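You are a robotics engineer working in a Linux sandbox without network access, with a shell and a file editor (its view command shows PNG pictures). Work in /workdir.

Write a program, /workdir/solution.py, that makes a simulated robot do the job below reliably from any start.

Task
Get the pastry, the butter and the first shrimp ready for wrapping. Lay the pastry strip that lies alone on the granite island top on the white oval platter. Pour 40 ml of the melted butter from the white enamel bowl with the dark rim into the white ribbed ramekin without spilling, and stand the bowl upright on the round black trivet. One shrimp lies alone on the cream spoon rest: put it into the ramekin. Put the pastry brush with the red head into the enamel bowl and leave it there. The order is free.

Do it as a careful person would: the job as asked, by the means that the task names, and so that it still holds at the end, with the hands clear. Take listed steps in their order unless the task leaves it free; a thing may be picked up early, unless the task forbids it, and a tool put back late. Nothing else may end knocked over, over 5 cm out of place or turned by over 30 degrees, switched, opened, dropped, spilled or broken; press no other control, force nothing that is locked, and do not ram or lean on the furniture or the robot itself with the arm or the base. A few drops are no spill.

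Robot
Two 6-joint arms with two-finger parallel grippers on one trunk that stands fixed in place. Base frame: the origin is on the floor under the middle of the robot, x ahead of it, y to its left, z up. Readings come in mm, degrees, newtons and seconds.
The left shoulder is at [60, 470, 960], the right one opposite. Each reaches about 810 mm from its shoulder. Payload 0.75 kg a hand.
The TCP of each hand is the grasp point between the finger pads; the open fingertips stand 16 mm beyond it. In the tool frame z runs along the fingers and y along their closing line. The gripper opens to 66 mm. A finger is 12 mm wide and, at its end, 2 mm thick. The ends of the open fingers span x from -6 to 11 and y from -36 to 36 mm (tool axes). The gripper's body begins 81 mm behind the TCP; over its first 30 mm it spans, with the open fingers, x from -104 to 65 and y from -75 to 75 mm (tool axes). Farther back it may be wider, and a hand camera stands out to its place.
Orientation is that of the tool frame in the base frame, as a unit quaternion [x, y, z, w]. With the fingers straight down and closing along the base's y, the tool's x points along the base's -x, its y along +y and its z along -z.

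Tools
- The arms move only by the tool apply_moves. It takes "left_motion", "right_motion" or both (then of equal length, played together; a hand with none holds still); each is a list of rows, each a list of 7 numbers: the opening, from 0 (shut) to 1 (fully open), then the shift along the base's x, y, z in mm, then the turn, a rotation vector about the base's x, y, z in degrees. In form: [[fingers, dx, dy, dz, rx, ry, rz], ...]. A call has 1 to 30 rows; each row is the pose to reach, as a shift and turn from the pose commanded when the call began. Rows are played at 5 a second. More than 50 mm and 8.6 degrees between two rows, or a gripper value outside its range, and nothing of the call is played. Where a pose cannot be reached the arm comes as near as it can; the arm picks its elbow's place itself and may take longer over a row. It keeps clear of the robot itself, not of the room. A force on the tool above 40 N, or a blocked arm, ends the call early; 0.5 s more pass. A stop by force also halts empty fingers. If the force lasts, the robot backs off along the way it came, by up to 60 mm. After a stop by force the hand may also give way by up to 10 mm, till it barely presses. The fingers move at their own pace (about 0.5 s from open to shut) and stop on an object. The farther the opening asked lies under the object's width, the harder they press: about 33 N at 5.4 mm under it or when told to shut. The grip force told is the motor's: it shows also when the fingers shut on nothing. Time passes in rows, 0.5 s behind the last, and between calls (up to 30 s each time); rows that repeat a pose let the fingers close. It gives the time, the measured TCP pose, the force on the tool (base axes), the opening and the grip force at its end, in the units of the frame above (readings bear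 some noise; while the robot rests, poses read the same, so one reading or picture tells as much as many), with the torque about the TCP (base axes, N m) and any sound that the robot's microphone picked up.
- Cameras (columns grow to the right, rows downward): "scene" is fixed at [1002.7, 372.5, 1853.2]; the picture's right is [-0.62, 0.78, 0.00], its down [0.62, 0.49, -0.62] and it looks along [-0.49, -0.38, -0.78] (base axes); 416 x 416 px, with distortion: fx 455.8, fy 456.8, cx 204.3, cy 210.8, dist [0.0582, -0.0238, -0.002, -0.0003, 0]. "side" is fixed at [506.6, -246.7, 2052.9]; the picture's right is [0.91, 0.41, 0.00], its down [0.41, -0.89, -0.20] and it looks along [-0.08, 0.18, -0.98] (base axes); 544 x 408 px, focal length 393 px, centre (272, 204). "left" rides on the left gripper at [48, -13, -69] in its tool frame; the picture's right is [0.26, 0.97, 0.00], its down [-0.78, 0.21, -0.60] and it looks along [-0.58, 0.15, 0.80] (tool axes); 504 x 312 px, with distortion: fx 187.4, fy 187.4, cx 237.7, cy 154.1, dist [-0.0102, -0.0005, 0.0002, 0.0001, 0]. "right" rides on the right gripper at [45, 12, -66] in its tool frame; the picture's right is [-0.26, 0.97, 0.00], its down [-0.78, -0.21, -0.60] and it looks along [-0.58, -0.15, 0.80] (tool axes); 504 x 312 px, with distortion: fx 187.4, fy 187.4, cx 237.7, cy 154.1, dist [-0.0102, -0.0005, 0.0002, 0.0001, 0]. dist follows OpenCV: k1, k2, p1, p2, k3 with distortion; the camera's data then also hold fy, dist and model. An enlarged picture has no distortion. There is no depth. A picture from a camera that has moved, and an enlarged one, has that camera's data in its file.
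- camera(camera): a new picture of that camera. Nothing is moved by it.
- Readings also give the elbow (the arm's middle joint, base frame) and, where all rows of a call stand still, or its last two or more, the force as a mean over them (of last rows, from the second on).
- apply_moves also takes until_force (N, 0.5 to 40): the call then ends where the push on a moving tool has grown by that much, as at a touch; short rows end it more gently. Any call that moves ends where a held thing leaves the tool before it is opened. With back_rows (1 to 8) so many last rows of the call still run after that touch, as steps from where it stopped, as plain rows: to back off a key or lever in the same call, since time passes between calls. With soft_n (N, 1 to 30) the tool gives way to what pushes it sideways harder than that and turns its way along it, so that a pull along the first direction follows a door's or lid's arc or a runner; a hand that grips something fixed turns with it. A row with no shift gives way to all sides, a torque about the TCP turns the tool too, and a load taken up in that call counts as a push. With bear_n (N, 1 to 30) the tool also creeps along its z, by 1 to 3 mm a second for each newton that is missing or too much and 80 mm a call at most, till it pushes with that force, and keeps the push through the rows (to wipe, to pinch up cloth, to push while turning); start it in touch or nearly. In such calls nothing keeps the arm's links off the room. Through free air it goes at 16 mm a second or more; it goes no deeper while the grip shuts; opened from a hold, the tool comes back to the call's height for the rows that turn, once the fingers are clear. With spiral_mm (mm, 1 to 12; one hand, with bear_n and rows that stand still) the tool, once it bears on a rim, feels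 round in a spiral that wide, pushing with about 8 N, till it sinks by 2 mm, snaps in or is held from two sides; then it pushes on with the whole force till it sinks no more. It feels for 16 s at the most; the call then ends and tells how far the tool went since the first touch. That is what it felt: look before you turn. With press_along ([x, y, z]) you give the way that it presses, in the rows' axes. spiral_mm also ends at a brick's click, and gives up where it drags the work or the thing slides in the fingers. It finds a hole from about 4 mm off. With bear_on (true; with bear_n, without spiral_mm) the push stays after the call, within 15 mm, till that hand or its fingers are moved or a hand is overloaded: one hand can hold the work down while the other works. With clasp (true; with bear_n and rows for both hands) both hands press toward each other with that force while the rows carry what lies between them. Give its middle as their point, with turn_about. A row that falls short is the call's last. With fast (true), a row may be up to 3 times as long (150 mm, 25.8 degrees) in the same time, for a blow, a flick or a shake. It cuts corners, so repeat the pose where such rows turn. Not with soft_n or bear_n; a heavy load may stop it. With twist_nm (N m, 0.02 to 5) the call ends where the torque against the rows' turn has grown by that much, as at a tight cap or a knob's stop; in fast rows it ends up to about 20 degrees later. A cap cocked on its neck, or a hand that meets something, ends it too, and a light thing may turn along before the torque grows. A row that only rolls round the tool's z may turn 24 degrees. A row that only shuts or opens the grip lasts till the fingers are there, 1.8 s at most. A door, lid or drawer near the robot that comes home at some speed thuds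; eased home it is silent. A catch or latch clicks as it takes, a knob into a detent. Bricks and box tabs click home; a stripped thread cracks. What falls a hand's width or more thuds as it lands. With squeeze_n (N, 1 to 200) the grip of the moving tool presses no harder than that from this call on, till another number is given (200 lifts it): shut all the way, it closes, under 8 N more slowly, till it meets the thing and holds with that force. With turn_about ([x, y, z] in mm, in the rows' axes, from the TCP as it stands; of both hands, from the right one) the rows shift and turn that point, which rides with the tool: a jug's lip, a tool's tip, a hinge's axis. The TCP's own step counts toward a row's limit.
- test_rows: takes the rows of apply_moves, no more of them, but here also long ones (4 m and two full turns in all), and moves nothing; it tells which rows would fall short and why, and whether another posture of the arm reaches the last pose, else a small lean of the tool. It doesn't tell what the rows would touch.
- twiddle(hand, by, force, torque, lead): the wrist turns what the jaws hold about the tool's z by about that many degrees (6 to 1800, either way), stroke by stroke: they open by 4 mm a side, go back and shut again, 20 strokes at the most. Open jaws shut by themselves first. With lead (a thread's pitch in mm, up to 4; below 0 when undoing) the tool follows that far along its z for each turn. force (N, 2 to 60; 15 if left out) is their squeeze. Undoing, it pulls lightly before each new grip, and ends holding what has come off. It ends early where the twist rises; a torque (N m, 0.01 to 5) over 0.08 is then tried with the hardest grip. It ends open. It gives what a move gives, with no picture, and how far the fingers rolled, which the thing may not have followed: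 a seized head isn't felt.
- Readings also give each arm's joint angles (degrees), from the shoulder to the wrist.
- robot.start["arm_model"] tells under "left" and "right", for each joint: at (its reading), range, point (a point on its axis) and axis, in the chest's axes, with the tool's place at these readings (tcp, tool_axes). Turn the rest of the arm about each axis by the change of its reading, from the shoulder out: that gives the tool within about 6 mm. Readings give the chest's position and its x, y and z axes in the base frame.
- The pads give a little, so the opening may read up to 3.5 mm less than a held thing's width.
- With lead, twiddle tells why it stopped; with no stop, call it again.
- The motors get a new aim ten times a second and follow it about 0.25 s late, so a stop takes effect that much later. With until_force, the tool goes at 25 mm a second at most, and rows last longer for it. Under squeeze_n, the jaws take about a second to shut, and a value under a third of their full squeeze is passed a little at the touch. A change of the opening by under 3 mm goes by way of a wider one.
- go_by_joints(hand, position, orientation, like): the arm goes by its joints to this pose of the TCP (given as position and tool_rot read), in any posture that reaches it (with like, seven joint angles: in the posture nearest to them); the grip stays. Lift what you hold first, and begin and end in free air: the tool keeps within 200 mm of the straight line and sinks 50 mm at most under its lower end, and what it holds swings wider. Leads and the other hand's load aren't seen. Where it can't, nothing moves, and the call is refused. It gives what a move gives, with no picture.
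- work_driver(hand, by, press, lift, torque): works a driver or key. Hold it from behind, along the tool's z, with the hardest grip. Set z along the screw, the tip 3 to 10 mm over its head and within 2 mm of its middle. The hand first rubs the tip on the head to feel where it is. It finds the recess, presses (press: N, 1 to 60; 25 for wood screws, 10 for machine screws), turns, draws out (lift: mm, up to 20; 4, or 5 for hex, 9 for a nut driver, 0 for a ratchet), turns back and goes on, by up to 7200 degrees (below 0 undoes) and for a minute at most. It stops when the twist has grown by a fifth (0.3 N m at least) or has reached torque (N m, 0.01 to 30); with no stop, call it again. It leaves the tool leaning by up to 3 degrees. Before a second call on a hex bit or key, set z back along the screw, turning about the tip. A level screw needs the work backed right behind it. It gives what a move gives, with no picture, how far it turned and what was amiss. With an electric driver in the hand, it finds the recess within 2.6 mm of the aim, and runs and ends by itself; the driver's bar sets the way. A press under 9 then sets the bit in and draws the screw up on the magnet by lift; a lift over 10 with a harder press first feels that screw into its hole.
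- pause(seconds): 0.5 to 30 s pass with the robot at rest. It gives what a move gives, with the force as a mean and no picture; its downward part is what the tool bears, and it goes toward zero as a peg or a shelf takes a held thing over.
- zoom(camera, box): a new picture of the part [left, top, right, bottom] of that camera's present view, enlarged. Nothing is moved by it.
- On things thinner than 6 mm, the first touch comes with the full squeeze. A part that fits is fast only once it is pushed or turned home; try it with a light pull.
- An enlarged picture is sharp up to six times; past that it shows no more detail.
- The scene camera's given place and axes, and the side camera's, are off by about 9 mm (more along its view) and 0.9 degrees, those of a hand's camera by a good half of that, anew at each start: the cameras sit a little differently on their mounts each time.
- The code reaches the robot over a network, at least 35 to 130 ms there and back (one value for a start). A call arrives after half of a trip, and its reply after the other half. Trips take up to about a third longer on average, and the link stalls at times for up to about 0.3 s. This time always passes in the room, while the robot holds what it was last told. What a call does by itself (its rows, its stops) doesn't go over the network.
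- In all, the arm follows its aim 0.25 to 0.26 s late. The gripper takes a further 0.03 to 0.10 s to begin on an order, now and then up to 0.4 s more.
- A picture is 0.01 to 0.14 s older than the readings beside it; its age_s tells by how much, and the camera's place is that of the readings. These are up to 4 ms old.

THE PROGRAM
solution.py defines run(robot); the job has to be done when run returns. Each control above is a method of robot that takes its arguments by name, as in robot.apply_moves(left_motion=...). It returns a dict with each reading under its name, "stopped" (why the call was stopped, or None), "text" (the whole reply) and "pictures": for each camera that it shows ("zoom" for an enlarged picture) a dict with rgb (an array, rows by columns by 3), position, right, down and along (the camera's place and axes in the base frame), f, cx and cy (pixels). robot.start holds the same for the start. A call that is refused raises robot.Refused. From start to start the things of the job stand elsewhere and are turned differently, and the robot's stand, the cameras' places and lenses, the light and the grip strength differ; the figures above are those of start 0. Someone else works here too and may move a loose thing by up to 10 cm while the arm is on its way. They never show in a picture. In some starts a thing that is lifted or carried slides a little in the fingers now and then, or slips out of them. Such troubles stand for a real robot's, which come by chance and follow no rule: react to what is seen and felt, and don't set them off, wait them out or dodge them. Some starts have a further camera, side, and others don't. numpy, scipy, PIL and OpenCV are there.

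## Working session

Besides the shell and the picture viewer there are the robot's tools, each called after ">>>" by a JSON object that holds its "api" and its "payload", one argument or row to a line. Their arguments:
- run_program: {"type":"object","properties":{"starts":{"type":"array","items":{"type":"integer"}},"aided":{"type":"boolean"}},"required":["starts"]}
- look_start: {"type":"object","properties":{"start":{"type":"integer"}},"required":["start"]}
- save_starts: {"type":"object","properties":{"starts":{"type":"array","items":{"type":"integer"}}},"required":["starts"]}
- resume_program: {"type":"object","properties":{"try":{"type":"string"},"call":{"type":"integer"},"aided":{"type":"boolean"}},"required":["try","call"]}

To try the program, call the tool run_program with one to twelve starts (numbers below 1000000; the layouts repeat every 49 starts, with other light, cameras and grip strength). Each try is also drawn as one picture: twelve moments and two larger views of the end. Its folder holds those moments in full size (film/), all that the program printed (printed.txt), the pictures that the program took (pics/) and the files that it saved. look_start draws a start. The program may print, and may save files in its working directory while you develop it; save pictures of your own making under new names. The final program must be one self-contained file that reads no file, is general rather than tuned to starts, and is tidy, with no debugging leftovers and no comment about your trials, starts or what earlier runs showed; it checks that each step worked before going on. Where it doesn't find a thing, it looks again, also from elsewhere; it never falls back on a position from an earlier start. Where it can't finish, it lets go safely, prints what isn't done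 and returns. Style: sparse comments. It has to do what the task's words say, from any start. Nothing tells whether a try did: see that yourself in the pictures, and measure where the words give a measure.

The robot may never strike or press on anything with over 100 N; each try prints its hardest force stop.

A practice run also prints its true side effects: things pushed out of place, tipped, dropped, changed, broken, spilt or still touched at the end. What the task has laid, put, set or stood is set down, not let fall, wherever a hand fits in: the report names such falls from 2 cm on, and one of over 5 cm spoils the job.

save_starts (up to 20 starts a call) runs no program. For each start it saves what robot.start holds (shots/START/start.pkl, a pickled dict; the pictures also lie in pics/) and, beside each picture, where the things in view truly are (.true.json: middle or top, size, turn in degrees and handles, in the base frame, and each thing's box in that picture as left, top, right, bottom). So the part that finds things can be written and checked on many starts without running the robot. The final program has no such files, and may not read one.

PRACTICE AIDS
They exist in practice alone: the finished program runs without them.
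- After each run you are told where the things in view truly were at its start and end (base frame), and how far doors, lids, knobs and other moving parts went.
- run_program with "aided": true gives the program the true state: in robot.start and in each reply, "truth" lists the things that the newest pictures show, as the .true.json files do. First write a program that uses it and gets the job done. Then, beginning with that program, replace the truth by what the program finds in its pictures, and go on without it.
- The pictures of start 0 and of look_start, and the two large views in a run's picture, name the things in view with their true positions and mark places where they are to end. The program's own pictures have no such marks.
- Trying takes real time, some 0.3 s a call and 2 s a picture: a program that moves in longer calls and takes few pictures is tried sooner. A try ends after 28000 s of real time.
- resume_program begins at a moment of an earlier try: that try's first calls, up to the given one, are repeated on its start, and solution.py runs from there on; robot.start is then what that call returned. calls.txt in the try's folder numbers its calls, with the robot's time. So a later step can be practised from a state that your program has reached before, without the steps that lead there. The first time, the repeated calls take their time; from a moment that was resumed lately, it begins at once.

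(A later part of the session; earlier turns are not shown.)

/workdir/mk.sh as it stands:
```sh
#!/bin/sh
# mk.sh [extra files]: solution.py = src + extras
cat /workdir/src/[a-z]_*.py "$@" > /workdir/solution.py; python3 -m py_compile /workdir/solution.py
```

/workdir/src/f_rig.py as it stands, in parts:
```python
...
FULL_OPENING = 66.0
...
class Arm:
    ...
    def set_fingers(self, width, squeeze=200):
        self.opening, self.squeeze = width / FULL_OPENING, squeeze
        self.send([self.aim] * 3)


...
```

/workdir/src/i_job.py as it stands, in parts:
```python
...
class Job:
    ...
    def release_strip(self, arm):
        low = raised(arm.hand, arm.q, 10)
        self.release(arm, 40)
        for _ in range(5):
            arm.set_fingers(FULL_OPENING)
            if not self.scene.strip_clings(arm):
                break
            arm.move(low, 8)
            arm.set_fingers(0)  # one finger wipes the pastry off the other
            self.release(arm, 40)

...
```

```bash
cd /workdir; sed -n 140,340p src/f_rig.py; cat src/h_scene.py
```

```text
        self.aim, self.commanded = self.q, self.told
        self.mount = np.linalg.inv(self.told) @ rig.first[hand].told
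        self.way, self.bias = np.zeros(6, int), np.zeros((2, 6))

    @property
    def other(self):
        return self.rig.arms[HANDS[self.hand == "left"]]

    @property
    def q(self):
        return np.delete(self.rig.reply[self.hand + "_joint angles"], 2) * MIRROR[self.hand]

    @property
    def told(self):
        reply = self.rig.reply
        return pose(reply[self.hand + "_position"], Rotation.from_quat(reply[self.hand + "_tool_rot"]).as_matrix())

    @property
    def tool(self):
        return self.rig.calibration.correction(self.hand, self.q) @ self.told

    @property
    def width(self):
        return self.rig.reply[self.hand + "_gripper_width"]

    def joints(self, T):
        return inverse(self.hand, T) - self.rig.calibration.zero[self.hand]

    def poses(self, q):
        return forward(self.hand, q + self.rig.calibration.zero[self.hand])

    def lag(self, q):
        """Aim less reading, for joints that turn down (first row) and up (second row)."""
        reach = np.hypot(*(skeleton(self.hand, q)[1] - SHOULDER[self.hand])[:2])
        return self.bias + [[-0.15, 0.3 - 0.0061 * reach, -0.9, -0.3, -0.45, -0.3], [0.15, -0.55, 0.1, 0.3, 0.1, 0.3]]

    def motion(self, aims):
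        T, T0 = forward(self.hand, aims), self.commanded
        return np.c_[np.full(len(T), self.opening), T[:, :3, 3] - T0[:3, 3],
                     turn_between(T0[:3, :3], T[:, :3, :3])].tolist()

    def jump(self, q):
        T = forward(self.hand, q)
        self.rig.order("go_by_joints", {self: q}, hand=self.hand, position=T[:3, 3].tolist(),
                       orientation=Rotation.from_matrix(T[:3, :3]).as_quat().tolist(),
                       like=np.insert(q * MIRROR[self.hand], 2, 0).tolist())

    def resume(self):
        """Gives the arm a known aim again, at the place where it stands."""
        with contextlib.suppress(Failed):
            self.jump(self.q + self.lag(self.q)[0])
        self.way = np.zeros(6, int)

    def between(self, q0, q1, step=45.0):
        """Rows along the straight line in joint space, none longer than step."""
        for count in itertools.count(1):
            q = np.linspace(q0, q1, count + 1)
            T = forward(self.hand, q)
            if (np.linalg.norm(np.diff(T[:, :3, 3], axis=0), axis=1).max() < step and
                    np.linalg.norm(turn_between(T[:-1, :3, :3], T[1:, :3, :3]), axis=1).max() < min(8.2, step / 3)):
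                return q[1:]

    def in_turn(self, path):
        """Where a stretched arm's shoulder and elbow would turn against each other, the lifting one goes first."""
        line = np.r_[[self.q], path]
        opposed = (np.diff(line[:, 1]) * np.diff(line[:, 2]) < 0) & (np.minimum(line[:-1, 2], line[1:, 2]) < STRETCHED)
        if not opposed.any():
            return path
        first, last = np.flatnonzero(opposed)[[0, -1]] + [0, 1]
        corners = line[[first, last]]
        R = forward(self.hand, corners)[:, :3, :3]
        corners[:, 1:3] = line[first:last + 1, 1:3].min(0)
        corners = inverse(self.hand, pose(skeleton(self.hand, corners)[1] + WRIST * R[..., 2], R))
        stops = [line[first], *np.clip(corners, JOINT_LOW, JOINT_HIGH), line[last]]
        legs = [self.between(a, b, 12 if self.load else 30) for a, b in zip(stops, stops[1:])]
        return np.concatenate([path[:first], *legs, path[last:]])

    def aims(self, path, hold):
        """The aims that make the readings follow a path of joint angles."""
        at, aims = self.q, [self.aim]
        for q in self.in_turn(np.array(path)):
            moves = abs(q - at) > np.where((q > at) == self.way, 0.06, SLACK)
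            way = np.where(moves, q > at, self.way).astype(int)
            if q[2] < STRETCHED and moves[1:3].any():
                way[1:3], moves[1:3] = way[1 + (abs(q - at) * moves)[1:3].argmax()], True
                q[1:3] = (np.maximum if way[1] else np.minimum)(q, at)[1:3]
            lag = self.lag(q)[way, range(6)]
            if (way != self.way)[:3].any() and abs(q - at).max() < 4:
                aims.extend(self.between(aims[-1], np.where(moves, at + lag, aims[-1])))
            aims.extend(self.between(aims[-1], np.where(moves, q + lag, aims[-1])))
            at, self.way = np.where(moves, q, at), way
        return np.array(aims[1:] + aims[-1:] * hold)

    def send(self, aims):
        aims, way = np.array(aims), self.way
        for _ in range(20):
            if self.rig.play({self: aims}, squeeze_n=self.squeeze):
                return
            reached = abs(aims - self.aim).max(1).argmin()
            aims, self.way = np.r_[self.between(self.aim, aims[reached], 12), aims[reached:]], way
        raise Failed("the move is cut short again and again")

    def follow(self, path, hold=2):
        """Plays a path of joint angles and learns from the lag at its end."""
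        aims = self.aims(path, hold)
        moved = abs(aims - self.aim).max(0) > 0
        self.send(aims)
        error = self.aim - self.q - self.lag(self.q)[self.way, range(6)]
        if abs(error).max() > 4.5:
            self.resume()
            raise Failed("the arm has not followed its aim")
        self.bias[self.way, range(6)] += 0.7 * np.clip(error, -1.5, 1.5) * moved

    def settle(self, T, tolerance=1.3):
        for _ in range(3):
            if gap(self.tool, T) > tolerance:
                self.follow([self.joints(T)], hold=1)

    def trace(self, poses, rows=10):
        """Follows a list of tool poses, taking readings every few rows."""
        self.make_way(poses)
        path = self.joints(poses)
        for part in np.array_split(path, -(-len(path) // rows)):
            self.follow(part)

    def glide(self, T, step=8.0):
        """A straight move of the tool."""
        angle = np.linalg.norm(turn_between(self.tool[:3, :3], T[:3, :3]))
        count = int(max(np.linalg.norm(T[:3, 3] - self.tool[:3, 3]), 3 * angle) / step) + 1
        self.trace(blend(self.tool, T, np.arange(1, count + 1) / count))

    def move(self, q, step=35.0):
        self.follow(self.between(self.q, q, step))

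    def lift(self, height, step=12.0):
        self.make_way(self.poses(raised(self.hand, self.q, np.array([height]))))
        self.move(raised(self.hand, self.q, height), step)

    def lower(self, z):
        """Lets the shoulder down till the TCP is at height z or the hand meets something; gives the height reached."""
        self.follow([raised(self.hand, self.q, -4.0)], hold=1)
        while self.tool[2, 3] > z + 0.8 and self.aim[1] - self.q[1] < TOUCH:
            step = np.clip((self.tool[2, 3] - z) / 3, 2, 5)
            self.send([raised(self.hand, self.aim, -step)] * 2)
        at_ease = self.aim.copy()
        at_ease[1] = self.q[1] + self.lag(self.q)[:, 1].mean()
        self.send(self.between(self.aim, at_ease))
        return self.tool[2, 3]

    def burden(self):
        """Points of the load, in the tool frame."""
        return carry(self.held, SHAPES[self.load].skin) if self.load in SHAPES else np.zeros((1, 3))

    def lowest(self, q):
        """The height of the lowest part of the hand or its load."""
        balls = np.r_[BODY[self.hand], [(0, y, 16, 10) for y in (-33, 33)], np.pad(self.burden(), ((0, 0), (0, 1)))]
        height = (carry(self.poses(q), balls[:, :3])[..., 2] - balls[:, 3]).min(-1)
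        return height - STRIP_SAG * (self.load == "strip")

    def route(self, goal):
        """A path to above the joint angles goal; a load is kept as low as the things on the way allow."""
        line = np.r_[[self.q], self.between(self.q, goal, 12 if self.load else 35)]
        for floor in np.arange(CARRY_HEIGHT, self.rig.safe + 12, 10) if self.load else [self.rig.safe]:
            path = raised(self.hand, line, np.maximum(floor - self.lowest(line), 0))
            T = self.poses(path)
            if (spare(self.hand, T, self.width, self.rig.places).min() > 17 and
                    clearance(carry(T, self.burden()), self.rig.places).min() > 24):
                break
        return np.r_[self.between(self.q, path[0], 8 if self.load else 20), path[1:]]

    def travel(self, goal):
        """Goes to above the joint angles goal."""
        self.make_way(self.poses(np.r_[self.route(goal), [goal]]))
        self.follow(self.route(goal))

    def make_way(self, poses):
        """Withdraws whichever hand is free if these poses come near the other arm."""
        if self.other.gap_to(poses).min() < 25:
            (self if self.other.load else self.other).park()

    def park(self):
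        self.follow(self.route(PARK * MIRROR[self.hand]))

    def hull(self, T):
        return np.concatenate([arm_balls(self.hand, T)[0][:, ::2], T[:, None, :3, 3], carry(T, self.burden()[::5])], 1)

    def gap_to(self, T, own=None):
        """The distance of the other arm, at each of the tool poses T, from this one (or from its poses own)."""
        mine = self.hull(self.tool[None] if own is None else own)
        return cKDTree(mine.reshape(-1, 3)).query(self.other.hull(T))[0].min(1) - 75

    def set_fingers(self, width, squeeze=200):
        self.opening, self.squeeze = width / FULL_OPENING, squeeze
        self.send([self.aim] * 3)


def gap(T0, T1):
    """How far two poses lie apart; a degree counts as 1.5 mm."""
    return np.hypot(np.linalg.norm(T0[:3, 3] - T1[:3, 3]), 1.5 * np.linalg.norm(turn_between(T0[:3, :3], T1[:3, :3])))


# ---------------------------------------------------------------- keeping track of the things

THINGS = ("bowl", "ramekin", "rest", "platter", "trivet", "brush", "shrimp")
TALLER = {"trivet": THINGS[:4], "brush": THINGS[:5], "shrimp": THINGS[:2]}  # what may hide a flat thing
SURE = {"trivet": 0.45, "rest": 0.55, "shrimp": 0.55}  # the least support that is believed, where it is not 0.6
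REGION = pose(MIDDLE), (320, 540)


class Scene:
    """Finds the things and checks that they stay where they were found."""

    def __init__(self, rig):
        self.rig, self.places = rig, rig.places
        self.strip = None  # the points that the pastry covers while it lies on the top
        self.stone = {}  # the granite's tints in each camera
        self.stowed = set()  # the things that lie in a vessel

    def survey(self):
        rig = self.rig
        for arm in rig.arms.values():
            arm.jump(PARK * MIRROR[arm.hand])
        fixed, shots = {name: rig.tiles(name) for name in rig.fixed}, []
        for shift in (0, -8, 4):
            shots += rig.sweep(STATIONS + [shift, 0, 0, 0, 0, 2 * shift])
            if min(rig.calibration.fit(fixed, shots).values()) >= 5:
                break
        else:
            raise Failed("the cameras cannot be calibrated")
        granite = Grid((380, -600), (640, 560), 6).at(TOP)
        for name in rig.first:
            views = fixed.get(name) or [shot for shot in shots if shot.name == name]
            self.stone[name] = np.nanmedian(tint_map(views, granite), (0, 1))
        rig.sweep([PARK])
        for name in rig.fixed:
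            board = find_board(rig.snap(name), self.stone[name])
            if board is not None:
                self.places["board"] = board
        self.update(THINGS, shots)

    def overview(self):
        return [tile for name in self.rig.fixed for tile in self.rig.tiles(name)] + [self.rig.snap(h) for h in HANDS]

    def roam(self):
        spots = Grid((400, -450), (601, 451), 200).at(TOP).reshape(-1, 3)
        return [view for spot in spots for view in self.look_at(spot, 260, 300)]

    def look_at(self, point, radius, distance=220):
        """Pictures of a point from every camera, after the best placed free hand has gone near it."""
        plans = []
        for arm in self.rig.arms.values():
            if not arm.load:
                others = None if arm.other.load else arm.other.poses(PARK * MIRROR[arm.other.hand])[None]
                plans.append(plan_viewpoint(arm, point, self.places, distance * np.array([1, 1.3, 1.7]), 72, None, others))
        self.point_camera(best(plans))
        return self.rig.views(point, radius)

    def point_camera(self, plan):
        if plan.pose is not None:
            arm = self.rig.arms[plan.hand]
            arm.travel(arm.joints(plan.pose))
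            arm.opening = 1.0
            arm.move(arm.joints(plan.pose), 25)

    def prepared(self, name, views):
        views = [view.apart_from({**only(self.places, *TALLER.get(name, ())), **self.rig.loads()}) for view in views]
        if name == "shrimp" and "rest" in self.places:
            return [without_glare(view, self.places["rest"]) for view in views]
        return views

    def grounds(self, name):
        """The planes on which a thing may lie, each with how far it extends."""
        places = self.places
        trivet = [(places["trivet"] @ pose([0, 0, TRIVET_HEIGHT]), (80, 80))] if "trivet" in places else []
        if name != "shrimp":
            return [REGION] + (trivet if name in ("bowl", "brush") else [])
        if "rest" not in places:
            return []
        near = pose([*self.rig.lost.get(name, places["rest"])[:2, 3], TOP])
        level = [(near, (130, 130)), *trivet]
        level += [(places["platter"] @ pose([0, 0, PLATTER_FLOOR]), (110, 75))] if "platter" in places else []
        planes = [(places["rest"] @ DISH_SEAT @ pose([0, 0, -3.5]), (20, 20))]
        planes += [(T @ pose(7 * UP), reach) for T, reach in level]
        return [(T @ pose(np.zeros(3), spin(0, flip)), reach) for T, reach in planes for flip in (0, 180)]

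    def search(self, name, views):
        """Poses at which the thing may be, with their support, the likeliest first."""
        views, found = self.prepared(name, views), []
        for plane, reach in self.grounds(name):
            found += OUTLINES[name].find(views, plane, reach)
            if max(support for _, support, _ in found) > 0.72:
                break
        return sorted(((T, support) for T, support, _ in found if support > 0.3), key=lambda found: -found[1])

    def stays(self, name, views, play=5):
        """False if the pictures show that the thing is not where it was."""
        views, place, outline = self.prepared(name, views), self.places[name], OUTLINES[name]
        support, seen = outline.support(views, place)
        if name in self.stowed or seen < 0.35 or support > 0.42 * seen:
            return True
        T = outline.refine(views, place)
        return outline.support(views, T)[0] > 0.33 * seen and outline.shift(place, T) < play

    def update(self, expected, more_views=()):
        """Looks over the top and searches for whatever is not where it was."""
        views = self.overview() + list(more_views)
        names = [name for name in THINGS[:-1] if not self.holder(name)]
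        self.places.pop("shrimp", None)
        for name in names:
            if not (name in self.places and self.stays(name, views)):
                self.places.pop(name, None)
                for T, support in self.search(name, views)[:1]:
                    if support > 0.8 * SURE.get(name, 0.6):
                        self.places[name] = T
        for name in names:
            if name in expected and name not in self.places:
                with contextlib.suppress(Failed):
                    self.inspect(name)

    def holder(self, name):
        return next((arm for arm in self.rig.arms.values() if arm.load == name), None)

    def guesses(self, name):
        if name in self.places:
            yield self.places[name]
        for look in (self.overview, self.roam):
            yield from (T for T, _ in self.search(name, look())[:3])

    def inspect(self, name):
        """Finds a thing's exact pose from close by."""
        outline = OUTLINES[name]
        self.stowed.discard(name)
        for guess in self.guesses(name):
            views = self.prepared(name, self.look_at(guess[:3, 3] + 15 * UP, outline.radius + 35))
            T, support, seen = outline.find(views, guess, (16, 16))[0]
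            if seen > 0.5 and support > SURE.get(name, 0.6) * seen:
                self.places[name] = T
                return T
        self.places.pop(name, None)
        raise Failed(f"the {name} cannot be found")

    def look_into(self, name):
        """A vessel's pose and pictures of it from above."""
        vessel = self.inspect(name)
        return vessel, self.rig.views(vessel[:3, 3] + 30 * UP, OUTLINES[name].radius + 25)

    def pastry(self, views, points):
        others = only(self.places, "bowl", "ramekin", "rest", "brush", "board")
        return pastry_in([view.apart_from(others) for view in views], points, self.stone)

    def strip_in(self, views, plane, reach):
        """The points of the largest patch of pastry, if it is large enough to be the strip."""
        points = Grid(plane[:2, 3] - reach, plane[:2, 3] + reach, 2.0).at(TOP)
        points[..., 2] = ground(points, self.places) + 4
        patch = largest_patch(self.pastry(views, points)[0], 6)
        return points[patch] if 4 * patch.sum() > 2000 else None

    def inspect_strip(self):
        for look in (list, self.overview, self.roam):
            rough = self.strip if look is list else self.strip_in(look(), *REGION)
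            if rough is not None:
                self.strip = self.strip_in(self.look_at(rough.mean(0), 170, 260), pose(rough.mean(0)), 170)
                if self.strip is not None:
                    return self.strip
        raise Failed("the pastry cannot be found")

    def strip_stays(self, views):
        """False if the pictures do not agree that the pastry lies where it was found."""
        points = Grid(self.strip.min(0), self.strip.max(0) + 1, 2.0).at(self.strip[:, 2].mean())
        rows, columns = np.round((self.strip - self.strip.min(0))[:, :2] / 2).astype(int).T
        pastry, shown = np.sum([self.pastry([view], points) for view in views], 0)[:, rows, columns].mean(1)
        return shown < 0.3 or pastry > 0.55 * shown

    def strip_clings(self, arm):
        """Whether a hand's camera shows pastry right beside one of its fingertips."""
        view, beside = self.rig.snap(arm.hand), Grid((-8, arm.width / 2 - 9), (18, arm.width / 2 - 2), 1.0).at(15)
        sides = (pastry_in([view], carry(arm.tool, beside * [1, side, 1]), self.stone) for side in (-1, 1))
        return any(pastry.sum() > 0.3 * shown.sum() for pastry, shown in sides)

    def confirm(self, point):
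        """Raises Failed if something near a point has been moved."""
        views = self.rig.views(point, 190)
        for name in THINGS:
            if name in self.places and np.linalg.norm(self.places[name][:2, 3] - point[:2]) < 110 + OUTLINES[name].radius:
                if not self.stays(name, views):
                    raise Failed(f"the {name} has moved")
        if self.strip is not None and np.linalg.norm(self.strip - point, axis=1).min() < 40:
            if not self.strip_stays(views):
                raise Failed("the pastry has moved")
```

>>> {"api": "resume_program", "payload": {
  "try": "runs/017_start1",
  "call": 108,
  "aided": true
}}

```text
start 1: the program ran to its end; ended at 181 s after 39 calls; force stops 0; side effects: none; picture: runs/032_start1/film.png
truly, at the start (base frame, mm): kataifi pastry strip middle [478.0, 101.0, 919.0]; serving platter middle [510.0, 250.0, 928.0], turned -90.0 degrees; white enamel bowl middle [490.0, -150.0, 953.0], turned -90.0 degrees; ramekin middle [500.0, 0.0, 937.0], turned -90.0 degrees; trivet middle [330.0, -29.0, 923.0], turned -96.0 degrees; peeled shrimp middle [584.0, 33.0, 932.0]; pastry brush middle [527.0, -294.0, 920.0], turned -165.0 degrees; cream spoon rest middle [624.0, 32.0, 941.0], turned -90.0 degrees; lemon middle [640.0, -660.0, 942.0], turned -60.0 degrees
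truly, at the end (base frame, mm): kataifi pastry strip middle [500.0, 241.0, 926.0]; serving platter middle [510.0, 250.0, 928.0], turned -90.0 degrees; white enamel bowl middle [490.0, -150.0, 953.0], turned -90.0 degrees; ramekin middle [500.0, 0.0, 937.0], turned -90.0 degrees; trivet middle [330.0, -29.0, 923.0], turned -96.0 degrees; peeled shrimp middle [584.0, 33.0, 932.0]; pastry brush middle [527.0, -294.0, 920.0], turned -165.0 degrees; cream spoon rest middle [624.0, 32.0, 941.0], turned -90.0 degrees; black pot lid middle [855.0, 424.0, 1081.0], turned -66.0 degrees; black pot middle [855.0, 424.0, 983.0], turned -55.0 degrees
laid True
t 179.6 calls 35 fails ['5 clings top 986.0'] ml None
```

>>> {"api": "resume_program", "payload": {
  "try": "runs/019_start1012",
  "call": 108,
  "aided": true
}}

```text
start 1012: the program ran to its end; ended at 156 s after 35 calls; force stops 0; side effects: none; picture: runs/033_start1012/film.png
truly, at the start (base frame, mm): kataifi pastry strip middle [478.0, 51.0, 919.0]; serving platter middle [510.0, 200.0, 928.0], turned -90.0 degrees; white enamel bowl middle [490.0, -200.0, 953.0], turned -90.0 degrees; ramekin middle [500.0, -50.0, 937.0], turned -90.0 degrees; trivet middle [336.0, -114.0, 923.0], turned 7.0 degrees; peeled shrimp middle [584.0, -17.0, 932.0]; pastry brush middle [362.0, -387.0, 920.0], turned -130.0 degrees; cream spoon rest middle [624.0, -18.0, 941.0], turned -90.0 degrees
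truly, at the end (base frame, mm): kataifi pastry strip middle [519.0, 194.0, 926.0]; serving platter middle [510.0, 200.0, 928.0], turned -90.0 degrees; white enamel bowl middle [490.0, -200.0, 953.0], turned -90.0 degrees; ramekin middle [500.0, -50.0, 937.0], turned -90.0 degrees; trivet middle [336.0, -114.0, 923.0], turned 7.0 degrees; peeled shrimp middle [584.0, -17.0, 932.0]; pastry brush middle [362.0, -387.0, 920.0], turned -130.0 degrees; cream spoon rest middle [624.0, -18.0, 941.0], turned -90.0 degrees; black pot lid middle [855.0, 374.0, 1081.0], turned -66.0 degrees
laid True
t 155.7 calls 31 fails [] ml None
```

>>> {"api": "resume_program", "payload": {
  "try": "runs/026_start1012",
  "call": 109,
  "aided": true
}}

```text
start 1012: the program ran to its end; ended at 204 s after 63 calls; force stops 0; side effects: none; picture: runs/034_start1012/film.png
truly, at the start (base frame, mm): kataifi pastry strip middle [478.0, 51.0, 919.0]; serving platter middle [510.0, 200.0, 928.0], turned -90.0 degrees; white enamel bowl middle [490.0, -200.0, 953.0], turned -90.0 degrees; ramekin middle [500.0, -50.0, 937.0], turned -90.0 degrees; trivet middle [336.0, -114.0, 923.0], turned 7.0 degrees; peeled shrimp middle [584.0, -17.0, 932.0]; pastry brush middle [362.0, -387.0, 920.0], turned -130.0 degrees; cream spoon rest middle [624.0, -18.0, 941.0], turned -90.0 degrees
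truly, at the end (base frame, mm): kataifi pastry strip middle [501.0, 208.0, 926.0]; serving platter middle [511.0, 202.0, 928.0], turned -96.0 degrees; white enamel bowl middle [490.0, -200.0, 953.0], turned -90.0 degrees; ramekin middle [500.0, -50.0, 937.0], turned -90.0 degrees; trivet middle [336.0, -114.0, 923.0], turned 7.0 degrees; peeled shrimp middle [584.0, -17.0, 932.0]; pastry brush middle [362.0, -387.0, 920.0], turned -130.0 degrees; cream spoon rest middle [624.0, -18.0, 941.0], turned -90.0 degrees; black pot lid middle [855.0, 374.0, 1081.0], turned -66.0 degrees; black pot middle [855.0, 374.0, 983.0], turned -55.0 degrees
laid True
t 202.7 calls 59 fails ['5 clings top 987.0', '11 clings top 934.0', '17 clings top 934.0', '23 clings top 934.0', '29 clings top 934.0'] ml None
```

```bash
cd /workdir; ls runs/034_start1012/pics | head -40; cat dev/a33.py; grep -n "clings" runs/034_start1012/dev.txt runs/032_start1/dev.txt runs/033_start1012/dev.txt | cut -c1-200
```

```text
128_scene.json
128_scene.png
129_side.json
129_side.png
130_left.json
130_left.png
131_right.json
131_right.png
136_left.json
136_left.png
143_left.json
143_left.png
150_left.json
150_left.png
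157_left.json
157_left.png
164_left.json
164_left.png
170_zoom.json
170_zoom.png
171_zoom.json
171_zoom.png
172_zoom.json
172_zoom.png
173_zoom.json
173_zoom.png
174_zoom.json
174_zoom.png
175_zoom.json
175_zoom.png
176_zoom.json
176_zoom.png
177_zoom.json
177_zoom.png
178_left.json
178_left.png
179_right.json
179_right.png
183_zoom.json
183_zoom.png
exec(open('/workdir/dev/rep.py').read())
ims=[];lab=[]
for x in sys.argv[1:]:
    name,ns=x.split(':'); r=Run(name)
    for n in map(int,ns.split(',')): v=r.view(n); ims.append(over(v,[])); lab.append(f'{n} {v.name}')
mont([cv2.resize(i,None,fx=540/max(i.shape[:2]),fy=540/max(i.shape[:2]),interpolation=cv2.INTER_CUBIC) for i in ims],'/tmp/a.png',3,lab)
runs/034_start1012/dev.txt:3:[  5 147.0]  strip_clings(left) -> True  
runs/034_start1012/dev.txt:7:[ 11 156.4]  strip_clings(left) -> True  
runs/034_start1012/dev.txt:11:[ 17 165.6]  strip_clings(left) -> True  
runs/034_start1012/dev.txt:15:[ 23 174.7]  strip_clings(left) -> True  
runs/034_start1012/dev.txt:19:[ 29 183.5]  strip_clings(left) -> True  
runs/032_start1/dev.txt:3:[  5 158.7]  strip_clings(left) -> True  
runs/032_start1/dev.txt:7:[ 11 167.5]  strip_clings(left) -> False  
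runs/033_start1012/dev.txt:3:[  5 144.8]  strip_clings(left) -> False  
```

```bash
cd /workdir; python3 -c "
import cv2,numpy as np
fs=['runs/034_start1012/pics/%d_left.png'%n for n in (136,143,150,164)]
import glob
fs+=sorted(glob.glob('runs/032_start1/pics/*_left.png'))[1:3]
ims=[cv2.imread(f) for f in fs]
ims=[cv2.resize(i,None,fx=1.4,fy=1.4,interpolation=cv2.INTER_CUBIC) for i in ims]
cv2.imwrite('/tmp/a.png',np.vstack([np.hstack(ims[i:i+2]) for i in (0,2,4)]))
"
```

```text
(no output)
```

View /tmp/a.png

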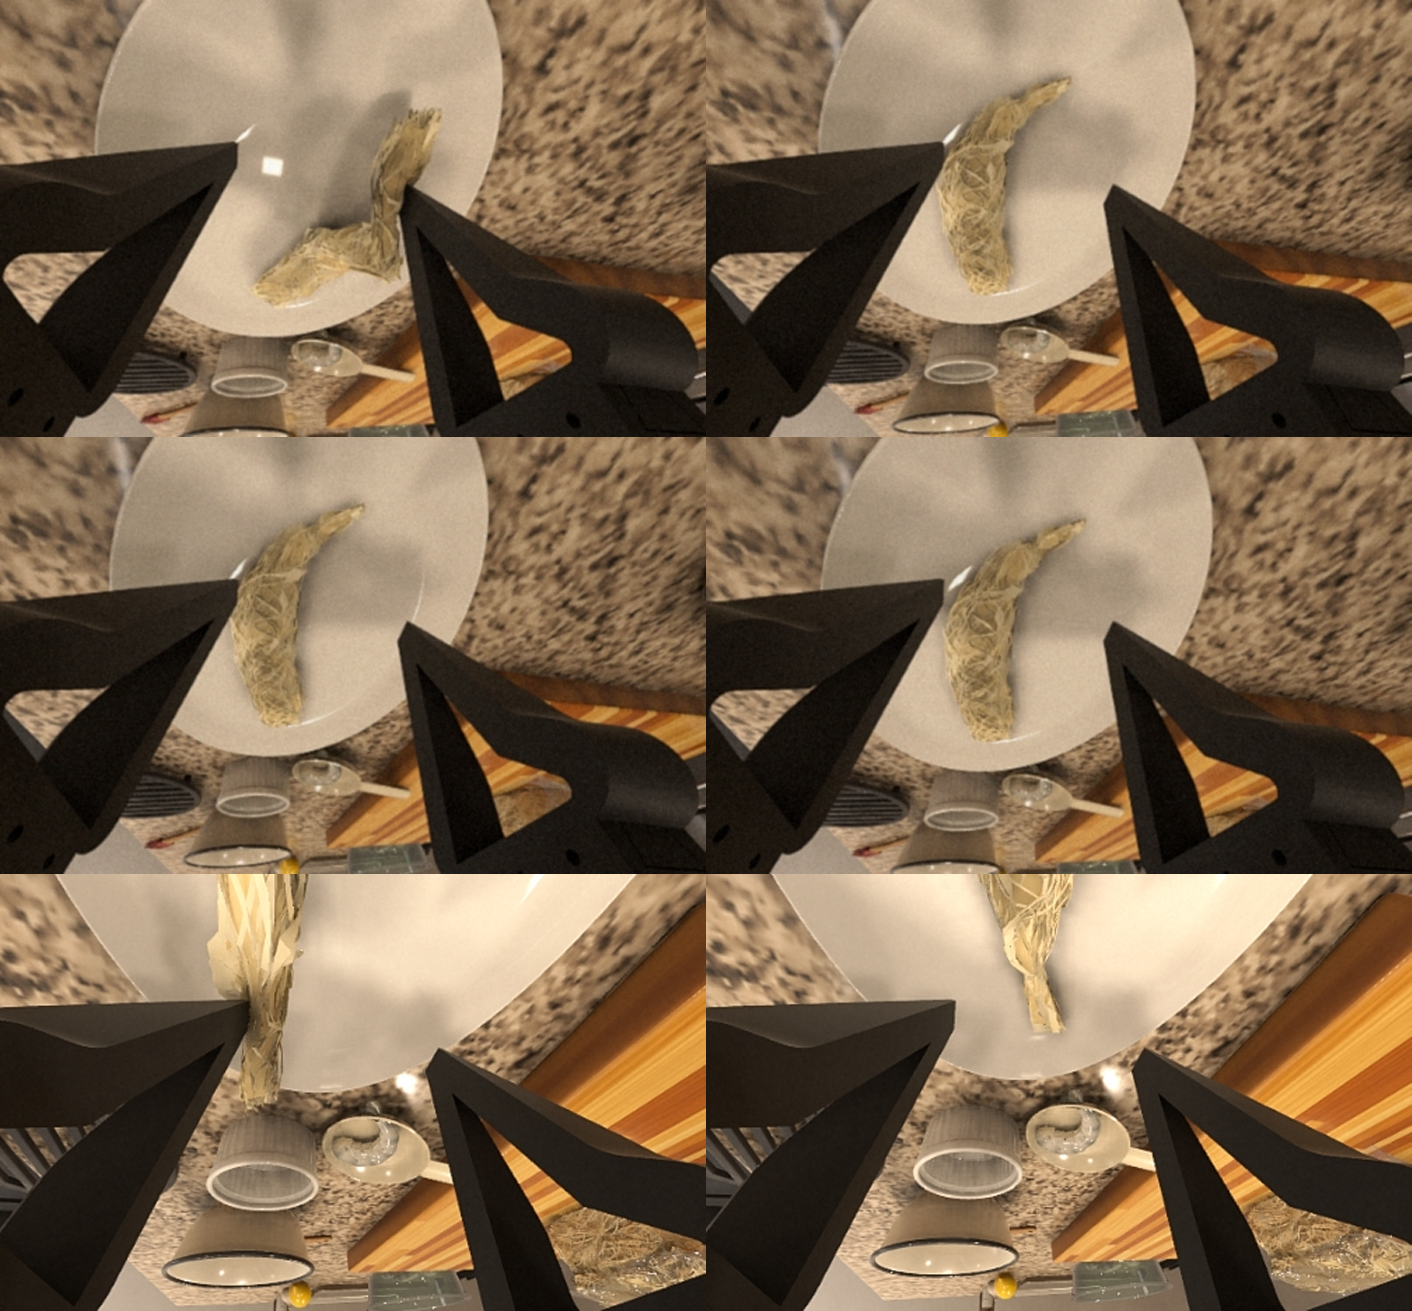

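```bash
cd /workdir; mkdir -p old/src7 && cp src/* old/src7/; python3 - <<'EOF'
p='src/i_job.py'; s=open(p).read()
assert s.count("for _ in range(5):\n            arm.set_fingers(FULL_OPENING)")==1
s=s.replace("for _ in range(5):\n            arm.set_fingers(FULL_OPENING)","for _ in range(3):\n            arm.set_fingers(FULL_OPENING)")
open(p,'w').write(s)
EOF
cat dev/noside.py; ./mk.sh dev/log.py dev/noside.py
```

```text
_init = Recorder.__init__
def _hide(s, robot):
    _init(s, robot); s.start = dict(robot.start, pictures={k: v for k, v in robot.start['pictures'].items() if k != 'side'}); LOG['start'] = _strip(s.start)
Recorder.__init__ = _hide
```

>>> {"api": "run_program", "payload": {
  "starts": [1017,1019,1020,1021,1022,1023,1024,1025,1026,1027,1028,980],
  "aided": true
}}

```text
start 1017: the program ran to its end; ended at 665 s after 510 calls; force stops 0; side effects: none; picture: runs/035_start1017/film.png
truly, at the start (base frame, mm): kataifi pastry strip middle [528.0, 1.0, 919.0]; serving platter middle [560.0, 150.0, 928.0], turned -90.0 degrees; white enamel bowl middle [540.0, -250.0, 953.0], turned -90.0 degrees; ramekin middle [550.0, -100.0, 937.0], turned -90.0 degrees; trivet middle [382.0, -231.0, 923.0], turned 93.0 degrees; peeled shrimp middle [634.0, -67.0, 932.0]; pastry brush middle [540.0, -437.0, 920.0], turned -158.0 degrees
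truly, at the end (base frame, mm): kataifi pastry strip middle [565.0, 148.0, 927.0]; serving platter middle [560.0, 150.0, 928.0], turned -90.0 degrees; white enamel bowl middle [388.0, -227.0, 971.0], turned -89.0 degrees; ramekin middle [554.0, -97.0, 937.0], turned -79.0 degrees; trivet middle [382.0, -231.0, 923.0], turned 93.0 degrees; peeled shrimp middle [567.0, -98.0, 930.0]; pastry brush middle [386.0, -171.0, 1001.0], turned -90.0 degrees
t 665.1 calls 510 fails ['104 clings top 988.0'] ml 39.2

start 1019: the program ran to its end; ended at 798 s after 562 calls; force stops 0; side effects: none; picture: runs/035_start1019/film.png
truly, at the start (base frame, mm): kataifi pastry strip middle [478.0, 51.0, 919.0]; serving platter middle [510.0, 200.0, 928.0], turned -90.0 degrees; white enamel bowl middle [564.0, -222.0, 953.0], turned -91.0 degrees; ramekin middle [500.0, -50.0, 937.0], turned -90.0 degrees; trivet middle [332.0, -106.0, 923.0], turned -86.0 degrees; peeled shrimp middle [584.0, -17.0, 932.0]; pastry brush middle [560.0, -408.0, 920.0], turned 136.0 degrees; cream spoon rest middle [624.0, -18.0, 941.0], turned -90.0 degrees
truly, at the end (base frame, mm): kataifi pastry strip middle [512.0, 206.0, 926.0]; serving platter middle [510.0, 200.0, 928.0], turned -90.0 degrees; white enamel bowl middle [337.0, -99.0, 971.0], turned -80.0 degrees; ramekin middle [493.0, -82.0, 937.0], turned -92.0 degrees; trivet middle [332.0, -106.0, 923.0], turned -86.0 degrees; peeled shrimp middle [496.0, -72.0, 930.0]; pastry brush middle [338.0, -45.0, 1000.0], turned -89.0 degrees; lemon middle [640.0, -710.0, 942.0], turned -60.0 degrees; garlic bulb middle [630.0, -810.0, 940.0], turned -90.0 degrees
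t 797.9 calls 562 fails ['428 put_brush: the brush has slipped', '468 approach: the brush has moved'] ml 39.2

start 1020: the program ran to its end; ended at 720 s after 500 calls; force stops 0; side effects: none; picture: runs/035_start1020/film.png
truly, at the start (base frame, mm): kataifi pastry strip middle [478.0, 101.0, 919.0]; serving platter middle [510.0, 250.0, 928.0], turned -90.0 degrees; white enamel bowl middle [490.0, -150.0, 953.0], turned -90.0 degrees; ramekin middle [500.0, 0.0, 937.0], turned -90.0 degrees; trivet middle [325.0, -72.0, 923.0], turned -90.0 degrees; peeled shrimp middle [584.0, 33.0, 932.0]; pastry brush middle [595.0, -384.0, 920.0], turned 66.0 degrees; cream spoon rest middle [624.0, 32.0, 941.0], turned -90.0 degrees
truly, at the end (base frame, mm): kataifi pastry strip middle [508.0, 257.0, 927.0]; serving platter middle [510.0, 250.0, 928.0], turned -90.0 degrees; white enamel bowl middle [331.0, -65.0, 971.0], turned -70.0 degrees; ramekin middle [500.0, 0.0, 937.0], turned -90.0 degrees; trivet middle [325.0, -72.0, 923.0], turned -90.0 degrees; peeled shrimp middle [508.0, 0.0, 934.0]; pastry brush middle [334.0, -7.0, 1002.0], turned -90.0 degrees; lemon middle [640.0, -660.0, 942.0], turned -60.0 degrees; garlic bulb middle [630.0, -760.0, 940.0], turned -90.0 degrees
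t 719.5 calls 500 fails ['289 approach: the shrimp has moved', '342 take: the fingers missed the shrimp'] ml 42.0

start 1021: the program ran to its end; ended at 795 s after 559 calls; force stops 0; side effects: none; picture: runs/035_start1021/film.png
truly, at the start (base frame, mm): kataifi pastry strip middle [528.0, 51.0, 919.0]; serving platter middle [560.0, 200.0, 928.0], turned -90.0 degrees; white enamel bowl middle [540.0, -200.0, 953.0], turned -90.0 degrees; ramekin middle [550.0, -50.0, 937.0], turned -90.0 degrees; trivet middle [375.0, -122.0, 923.0], turned -90.0 degrees; peeled shrimp middle [634.0, -17.0, 932.0]; pastry brush middle [643.0, -407.0, 920.0], turned -85.0 degrees
truly, at the end (base frame, mm): kataifi pastry strip middle [572.0, 199.0, 926.0]; serving platter middle [560.0, 200.0, 928.0], turned -90.0 degrees; white enamel bowl middle [376.0, -122.0, 971.0], turned -104.0 degrees; ramekin middle [554.0, -50.0, 937.0], turned -100.0 degrees; trivet middle [375.0, -122.0, 923.0], turned -90.0 degrees; peeled shrimp middle [560.0, -40.0, 930.0]; pastry brush middle [391.0, -65.0, 1002.0], turned -97.0 degrees; lemon middle [690.0, -710.0, 942.0], turned -60.0 degrees
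t 795.0 calls 559 fails ['301 move_ramekin: the ramekin has slipped'] ml 41.6

start 1022: the program ran to its end; ended at 619 s after 484 calls; force stops 0; side effects: none; picture: runs/035_start1022/film.png
truly, at the start (base frame, mm): kataifi pastry strip middle [478.0, 51.0, 919.0]; serving platter middle [510.0, 200.0, 928.0], turned -90.0 degrees; white enamel bowl middle [526.0, -227.0, 953.0], turned 86.0 degrees; ramekin middle [500.0, -50.0, 937.0], turned -90.0 degrees; trivet middle [325.0, -122.0, 923.0], turned -90.0 degrees; peeled shrimp middle [584.0, -17.0, 932.0]; pastry brush middle [454.0, -432.0, 920.0], turned -120.0 degrees; cream spoon rest middle [624.0, -18.0, 941.0], turned -90.0 degrees
truly, at the end (base frame, mm): kataifi pastry strip middle [526.0, 202.0, 926.0]; serving platter middle [510.0, 200.0, 928.0], turned -90.0 degrees; white enamel bowl middle [330.0, -117.0, 971.0], turned 97.0 degrees; ramekin middle [477.0, -27.0, 937.0], turned -91.0 degrees; trivet middle [325.0, -122.0, 923.0], turned -90.0 degrees; peeled shrimp middle [489.0, -16.0, 930.0]; pastry brush middle [330.0, -60.0, 1001.0], turned -90.0 degrees; lemon middle [640.0, -710.0, 942.0], turned -60.0 degrees; garlic bulb middle [630.0, -810.0, 940.0], turned -90.0 degrees
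t 618.9 calls 484 fails ['365 approach: the rest has moved'] ml 40.1

start 1023: the program ran to its end; ended at 673 s after 498 calls; force stops 0; side effects: none; picture: runs/035_start1023/film.png
truly, at the start (base frame, mm): kataifi pastry strip middle [528.0, 51.0, 919.0]; serving platter middle [560.0, 200.0, 928.0], turned -90.0 degrees; white enamel bowl middle [540.0, -200.0, 953.0], turned -90.0 degrees; ramekin middle [550.0, -50.0, 937.0], turned -90.0 degrees; trivet middle [375.0, -122.0, 923.0], turned -90.0 degrees; peeled shrimp middle [634.0, -17.0, 932.0]; pastry brush middle [603.0, -403.0, 920.0], turned 58.0 degrees
truly, at the end (base frame, mm): kataifi pastry strip middle [568.0, 198.0, 926.0]; serving platter middle [560.0, 200.0, 928.0], turned -90.0 degrees; white enamel bowl middle [378.0, -121.0, 971.0], turned -83.0 degrees; ramekin middle [551.0, -49.0, 937.0], turned -95.0 degrees; trivet middle [375.0, -122.0, 923.0], turned -90.0 degrees; peeled shrimp middle [557.0, -51.0, 930.0]; pastry brush middle [378.0, -64.0, 1002.0], turned -92.0 degrees; lemon middle [690.0, -710.0, 942.0], turned -60.0 degrees
t 672.8 calls 498 fails [] ml 39.2

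start 1024: the program ran to its end; ended at 936 s after 662 calls; force stops 0; side effects: none; picture: runs/035_start1024/film.png
truly, at the start (base frame, mm): kataifi pastry strip middle [528.0, 1.0, 919.0]; serving platter middle [560.0, 150.0, 928.0], turned -90.0 degrees; white enamel bowl middle [554.0, -297.0, 953.0], turned 10.0 degrees; ramekin middle [550.0, -100.0, 937.0], turned -90.0 degrees; trivet middle [382.0, -273.0, 923.0], turned -90.0 degrees; peeled shrimp middle [634.0, -67.0, 932.0]; pastry brush middle [594.0, -492.0, 920.0], turned -37.0 degrees
truly, at the end (base frame, mm): kataifi pastry strip middle [568.0, 142.0, 927.0]; serving platter middle [560.0, 150.0, 928.0], turned -90.0 degrees; white enamel bowl middle [386.0, -270.0, 971.0], turned 6.0 degrees; ramekin middle [556.0, -100.0, 937.0], turned -90.0 degrees; trivet middle [382.0, -273.0, 923.0], turned -90.0 degrees; peeled shrimp middle [564.0, -86.0, 930.0]; pastry brush middle [389.0, -216.0, 1000.0], turned -90.0 degrees
t 935.8 calls 662 fails ['302 take: the fingers missed the shrimp', '350 approach: the shrimp has moved', '402 approach: the shrimp has moved'] ml 40.1

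start 1025: the program ran to its end; ended at 708 s after 535 calls; force stops 0; side effects: none; picture: runs/035_start1025/film.png
truly, at the start (base frame, mm): kataifi pastry strip middle [578.0, 51.0, 919.0]; serving platter middle [610.0, 200.0, 928.0], turned -90.0 degrees; white enamel bowl middle [615.0, -237.0, 953.0], turned 158.0 degrees; ramekin middle [600.0, -50.0, 937.0], turned -90.0 degrees; trivet middle [431.0, -92.0, 923.0], turned 1.0 degrees; peeled shrimp middle [684.0, -17.0, 932.0]; pastry brush middle [620.0, -456.0, 920.0], turned 137.0 degrees
truly, at the end (base frame, mm): kataifi pastry strip middle [602.0, 203.0, 926.0]; serving platter middle [610.0, 200.0, 928.0], turned -90.0 degrees; white enamel bowl middle [441.0, -91.0, 971.0], turned 152.0 degrees; ramekin middle [607.0, -51.0, 937.0], turned -104.0 degrees; trivet middle [431.0, -92.0, 923.0], turned 1.0 degrees; peeled shrimp middle [614.0, -54.0, 930.0]; pastry brush middle [447.0, -41.0, 998.0], turned -105.0 degrees
t 707.9 calls 535 fails [] ml 41.6

start 1026: the program ran to its end; ended at 693 s after 494 calls; force stops 0; side effects: none; picture: runs/035_start1026/film.png
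truly, at the start (base frame, mm): kataifi pastry strip middle [528.0, 51.0, 919.0]; serving platter middle [560.0, 200.0, 928.0], turned -90.0 degrees; white enamel bowl middle [540.0, -200.0, 953.0], turned -90.0 degrees; ramekin middle [550.0, -50.0, 937.0], turned -90.0 degrees; trivet middle [375.0, -122.0, 923.0], turned -90.0 degrees; peeled shrimp middle [634.0, -17.0, 932.0]; pastry brush middle [499.0, -416.0, 920.0], turned 89.0 degrees
truly, at the end (base frame, mm): kataifi pastry strip middle [562.0, 197.0, 926.0]; serving platter middle [560.0, 200.0, 928.0], turned -90.0 degrees; white enamel bowl middle [379.0, -115.0, 971.0], turned -91.0 degrees; ramekin middle [552.0, -50.0, 937.0], turned -99.0 degrees; trivet middle [375.0, -122.0, 923.0], turned -90.0 degrees; peeled shrimp middle [559.0, -45.0, 930.0]; pastry brush middle [391.0, -63.0, 1000.0], turned -100.0 degrees; lemon middle [690.0, -710.0, 942.0], turned -60.0 degrees
t 692.7 calls 494 fails [] ml 39.2

start 1027: the program ran to its end; ended at 641 s after 455 calls; force stops 0; side effects: none; picture: runs/035_start1027/film.png
truly, at the start (base frame, mm): kataifi pastry strip middle [478.0, 51.0, 919.0]; serving platter middle [510.0, 200.0, 928.0], turned -90.0 degrees; white enamel bowl middle [584.0, -197.0, 953.0], turned -93.0 degrees; ramekin middle [500.0, -50.0, 937.0], turned -90.0 degrees; trivet middle [325.0, -122.0, 923.0], turned -90.0 degrees; peeled shrimp middle [584.0, -17.0, 932.0]; pastry brush middle [356.0, -293.0, 920.0], turned 10.0 degrees; cream spoon rest middle [624.0, -18.0, 941.0], turned -90.0 degrees
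truly, at the end (base frame, mm): kataifi pastry strip middle [515.0, 203.0, 926.0]; serving platter middle [510.0, 200.0, 928.0], turned -90.0 degrees; white enamel bowl middle [325.0, -123.0, 971.0], turned -89.0 degrees; ramekin middle [492.0, -83.0, 937.0], turned -92.0 degrees; trivet middle [325.0, -122.0, 923.0], turned -90.0 degrees; peeled shrimp middle [501.0, -77.0, 930.0]; pastry brush middle [327.0, -73.0, 998.0], turned -88.0 degrees; lemon middle [640.0, -710.0, 942.0], turned -60.0 degrees; garlic bulb middle [630.0, -810.0, 940.0], turned -90.0 degrees
t 640.7 calls 455 fails [] ml 40.6

start 1028: the program ran to its end; ended at 786 s after 563 calls; force stops 0; side effects: none; picture: runs/035_start1028/film.png
truly, at the start (base frame, mm): kataifi pastry strip middle [528.0, 101.0, 919.0]; serving platter middle [560.0, 250.0, 928.0], turned -90.0 degrees; white enamel bowl middle [598.0, -171.0, 953.0], turned 142.0 degrees; ramekin middle [550.0, 0.0, 937.0], turned -90.0 degrees; trivet middle [390.0, -159.0, 923.0], turned -171.0 degrees; peeled shrimp middle [634.0, 33.0, 932.0]; pastry brush middle [572.0, -393.0, 920.0], turned -44.0 degrees
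truly, at the end (base frame, mm): kataifi pastry strip middle [567.0, 247.0, 926.0]; serving platter middle [560.0, 250.0, 928.0], turned -90.0 degrees; white enamel bowl middle [399.0, -157.0, 971.0], turned 128.0 degrees; ramekin middle [553.0, 4.0, 937.0], turned -76.0 degrees; trivet middle [390.0, -159.0, 923.0], turned -171.0 degrees; peeled shrimp middle [563.0, 5.0, 931.0]; pastry brush middle [399.0, -100.0, 1002.0], turned -89.0 degrees; lemon middle [690.0, -660.0, 942.0], turned -60.0 degrees
t 785.7 calls 563 fails ['295 take: the fingers missed the shrimp'] ml 40.1

start 980: the program ran to its end; ended at 1069 s after 806 calls; force stops 17, the hardest at 40 N; side effects: none; picture: runs/035_start980/film.png
truly, at the start (base frame, mm): kataifi pastry strip middle [578.0, 101.0, 919.0]; serving platter middle [610.0, 250.0, 928.0], turned -90.0 degrees; white enamel bowl middle [661.0, -208.0, 953.0], turned -174.0 degrees; ramekin middle [600.0, 0.0, 937.0], turned -90.0 degrees; trivet middle [425.0, -72.0, 923.0], turned -90.0 degrees; peeled shrimp middle [684.0, 33.0, 932.0]; pastry brush middle [589.0, -378.0, 920.0], turned 171.0 degrees
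truly, at the end (base frame, mm): kataifi pastry strip middle [590.0, 260.0, 926.0]; serving platter middle [610.0, 250.0, 928.0], turned -90.0 degrees; white enamel bowl middle [439.0, -65.0, 971.0], turned -169.0 degrees; ramekin middle [582.0, -16.0, 937.0], turned -94.0 degrees; trivet middle [425.0, -72.0, 923.0], turned -90.0 degrees; peeled shrimp middle [684.0, 34.0, 932.0]; pastry brush middle [486.0, -37.0, 1000.0], turned -147.0 degrees
Not done: pour the butter (there is no room or reach to pour).
Not done: put the shrimp into the ramekin (stopped in row 3 (left hand): the force on the tool passed its limit at 40 N (the readings are from after the stop); the commanded pose is now the measured one).
t 1068.7 calls 806 fails ['116 clings top 934.0', '122 clings top 933.0', '128 clings top 933.0', '209 pour_butter: stopped in row 3 (right hand): the force on the to', '236 pour_butter: stopped in row 11 (right hand): the force on the t', '239 recover: stopped in row 4 (right hand): the force on the to', '271 pour_butter: stopped in row 4 (right hand): the force on the to', '289 pour_butter: there is no room or reach to pour', '307 pour_butter: there is no room or reach to pour', '330 approach: stopped in row 28 (right hand): the force on the t', '354 approach: stopped in row 4 (right hand): the force on the to', '359 recover: the arm has not followed its aim', '430 point_camera: the arm has not followed its aim', '493 move_ramekin: the ramekin has slipped', '496 set_fingers: stopped in row 2 (left hand): the force on the too', '596 approach: stopped in row 5 (left hand): the force on the too', '599 recover: stopped in row 3 (left hand): the force on the too', '655 take: the fingers missed the shrimp', '659 recover: stopped in row 3 (left hand): the force on the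 too', '662 recover: stopped in row 3 (left hand): the force on the too', '667 recover: the arm has not followed its aim', '673 recover: the arm has not followed its aim', '713 approach: the brush has moved'] ml 0.0
```

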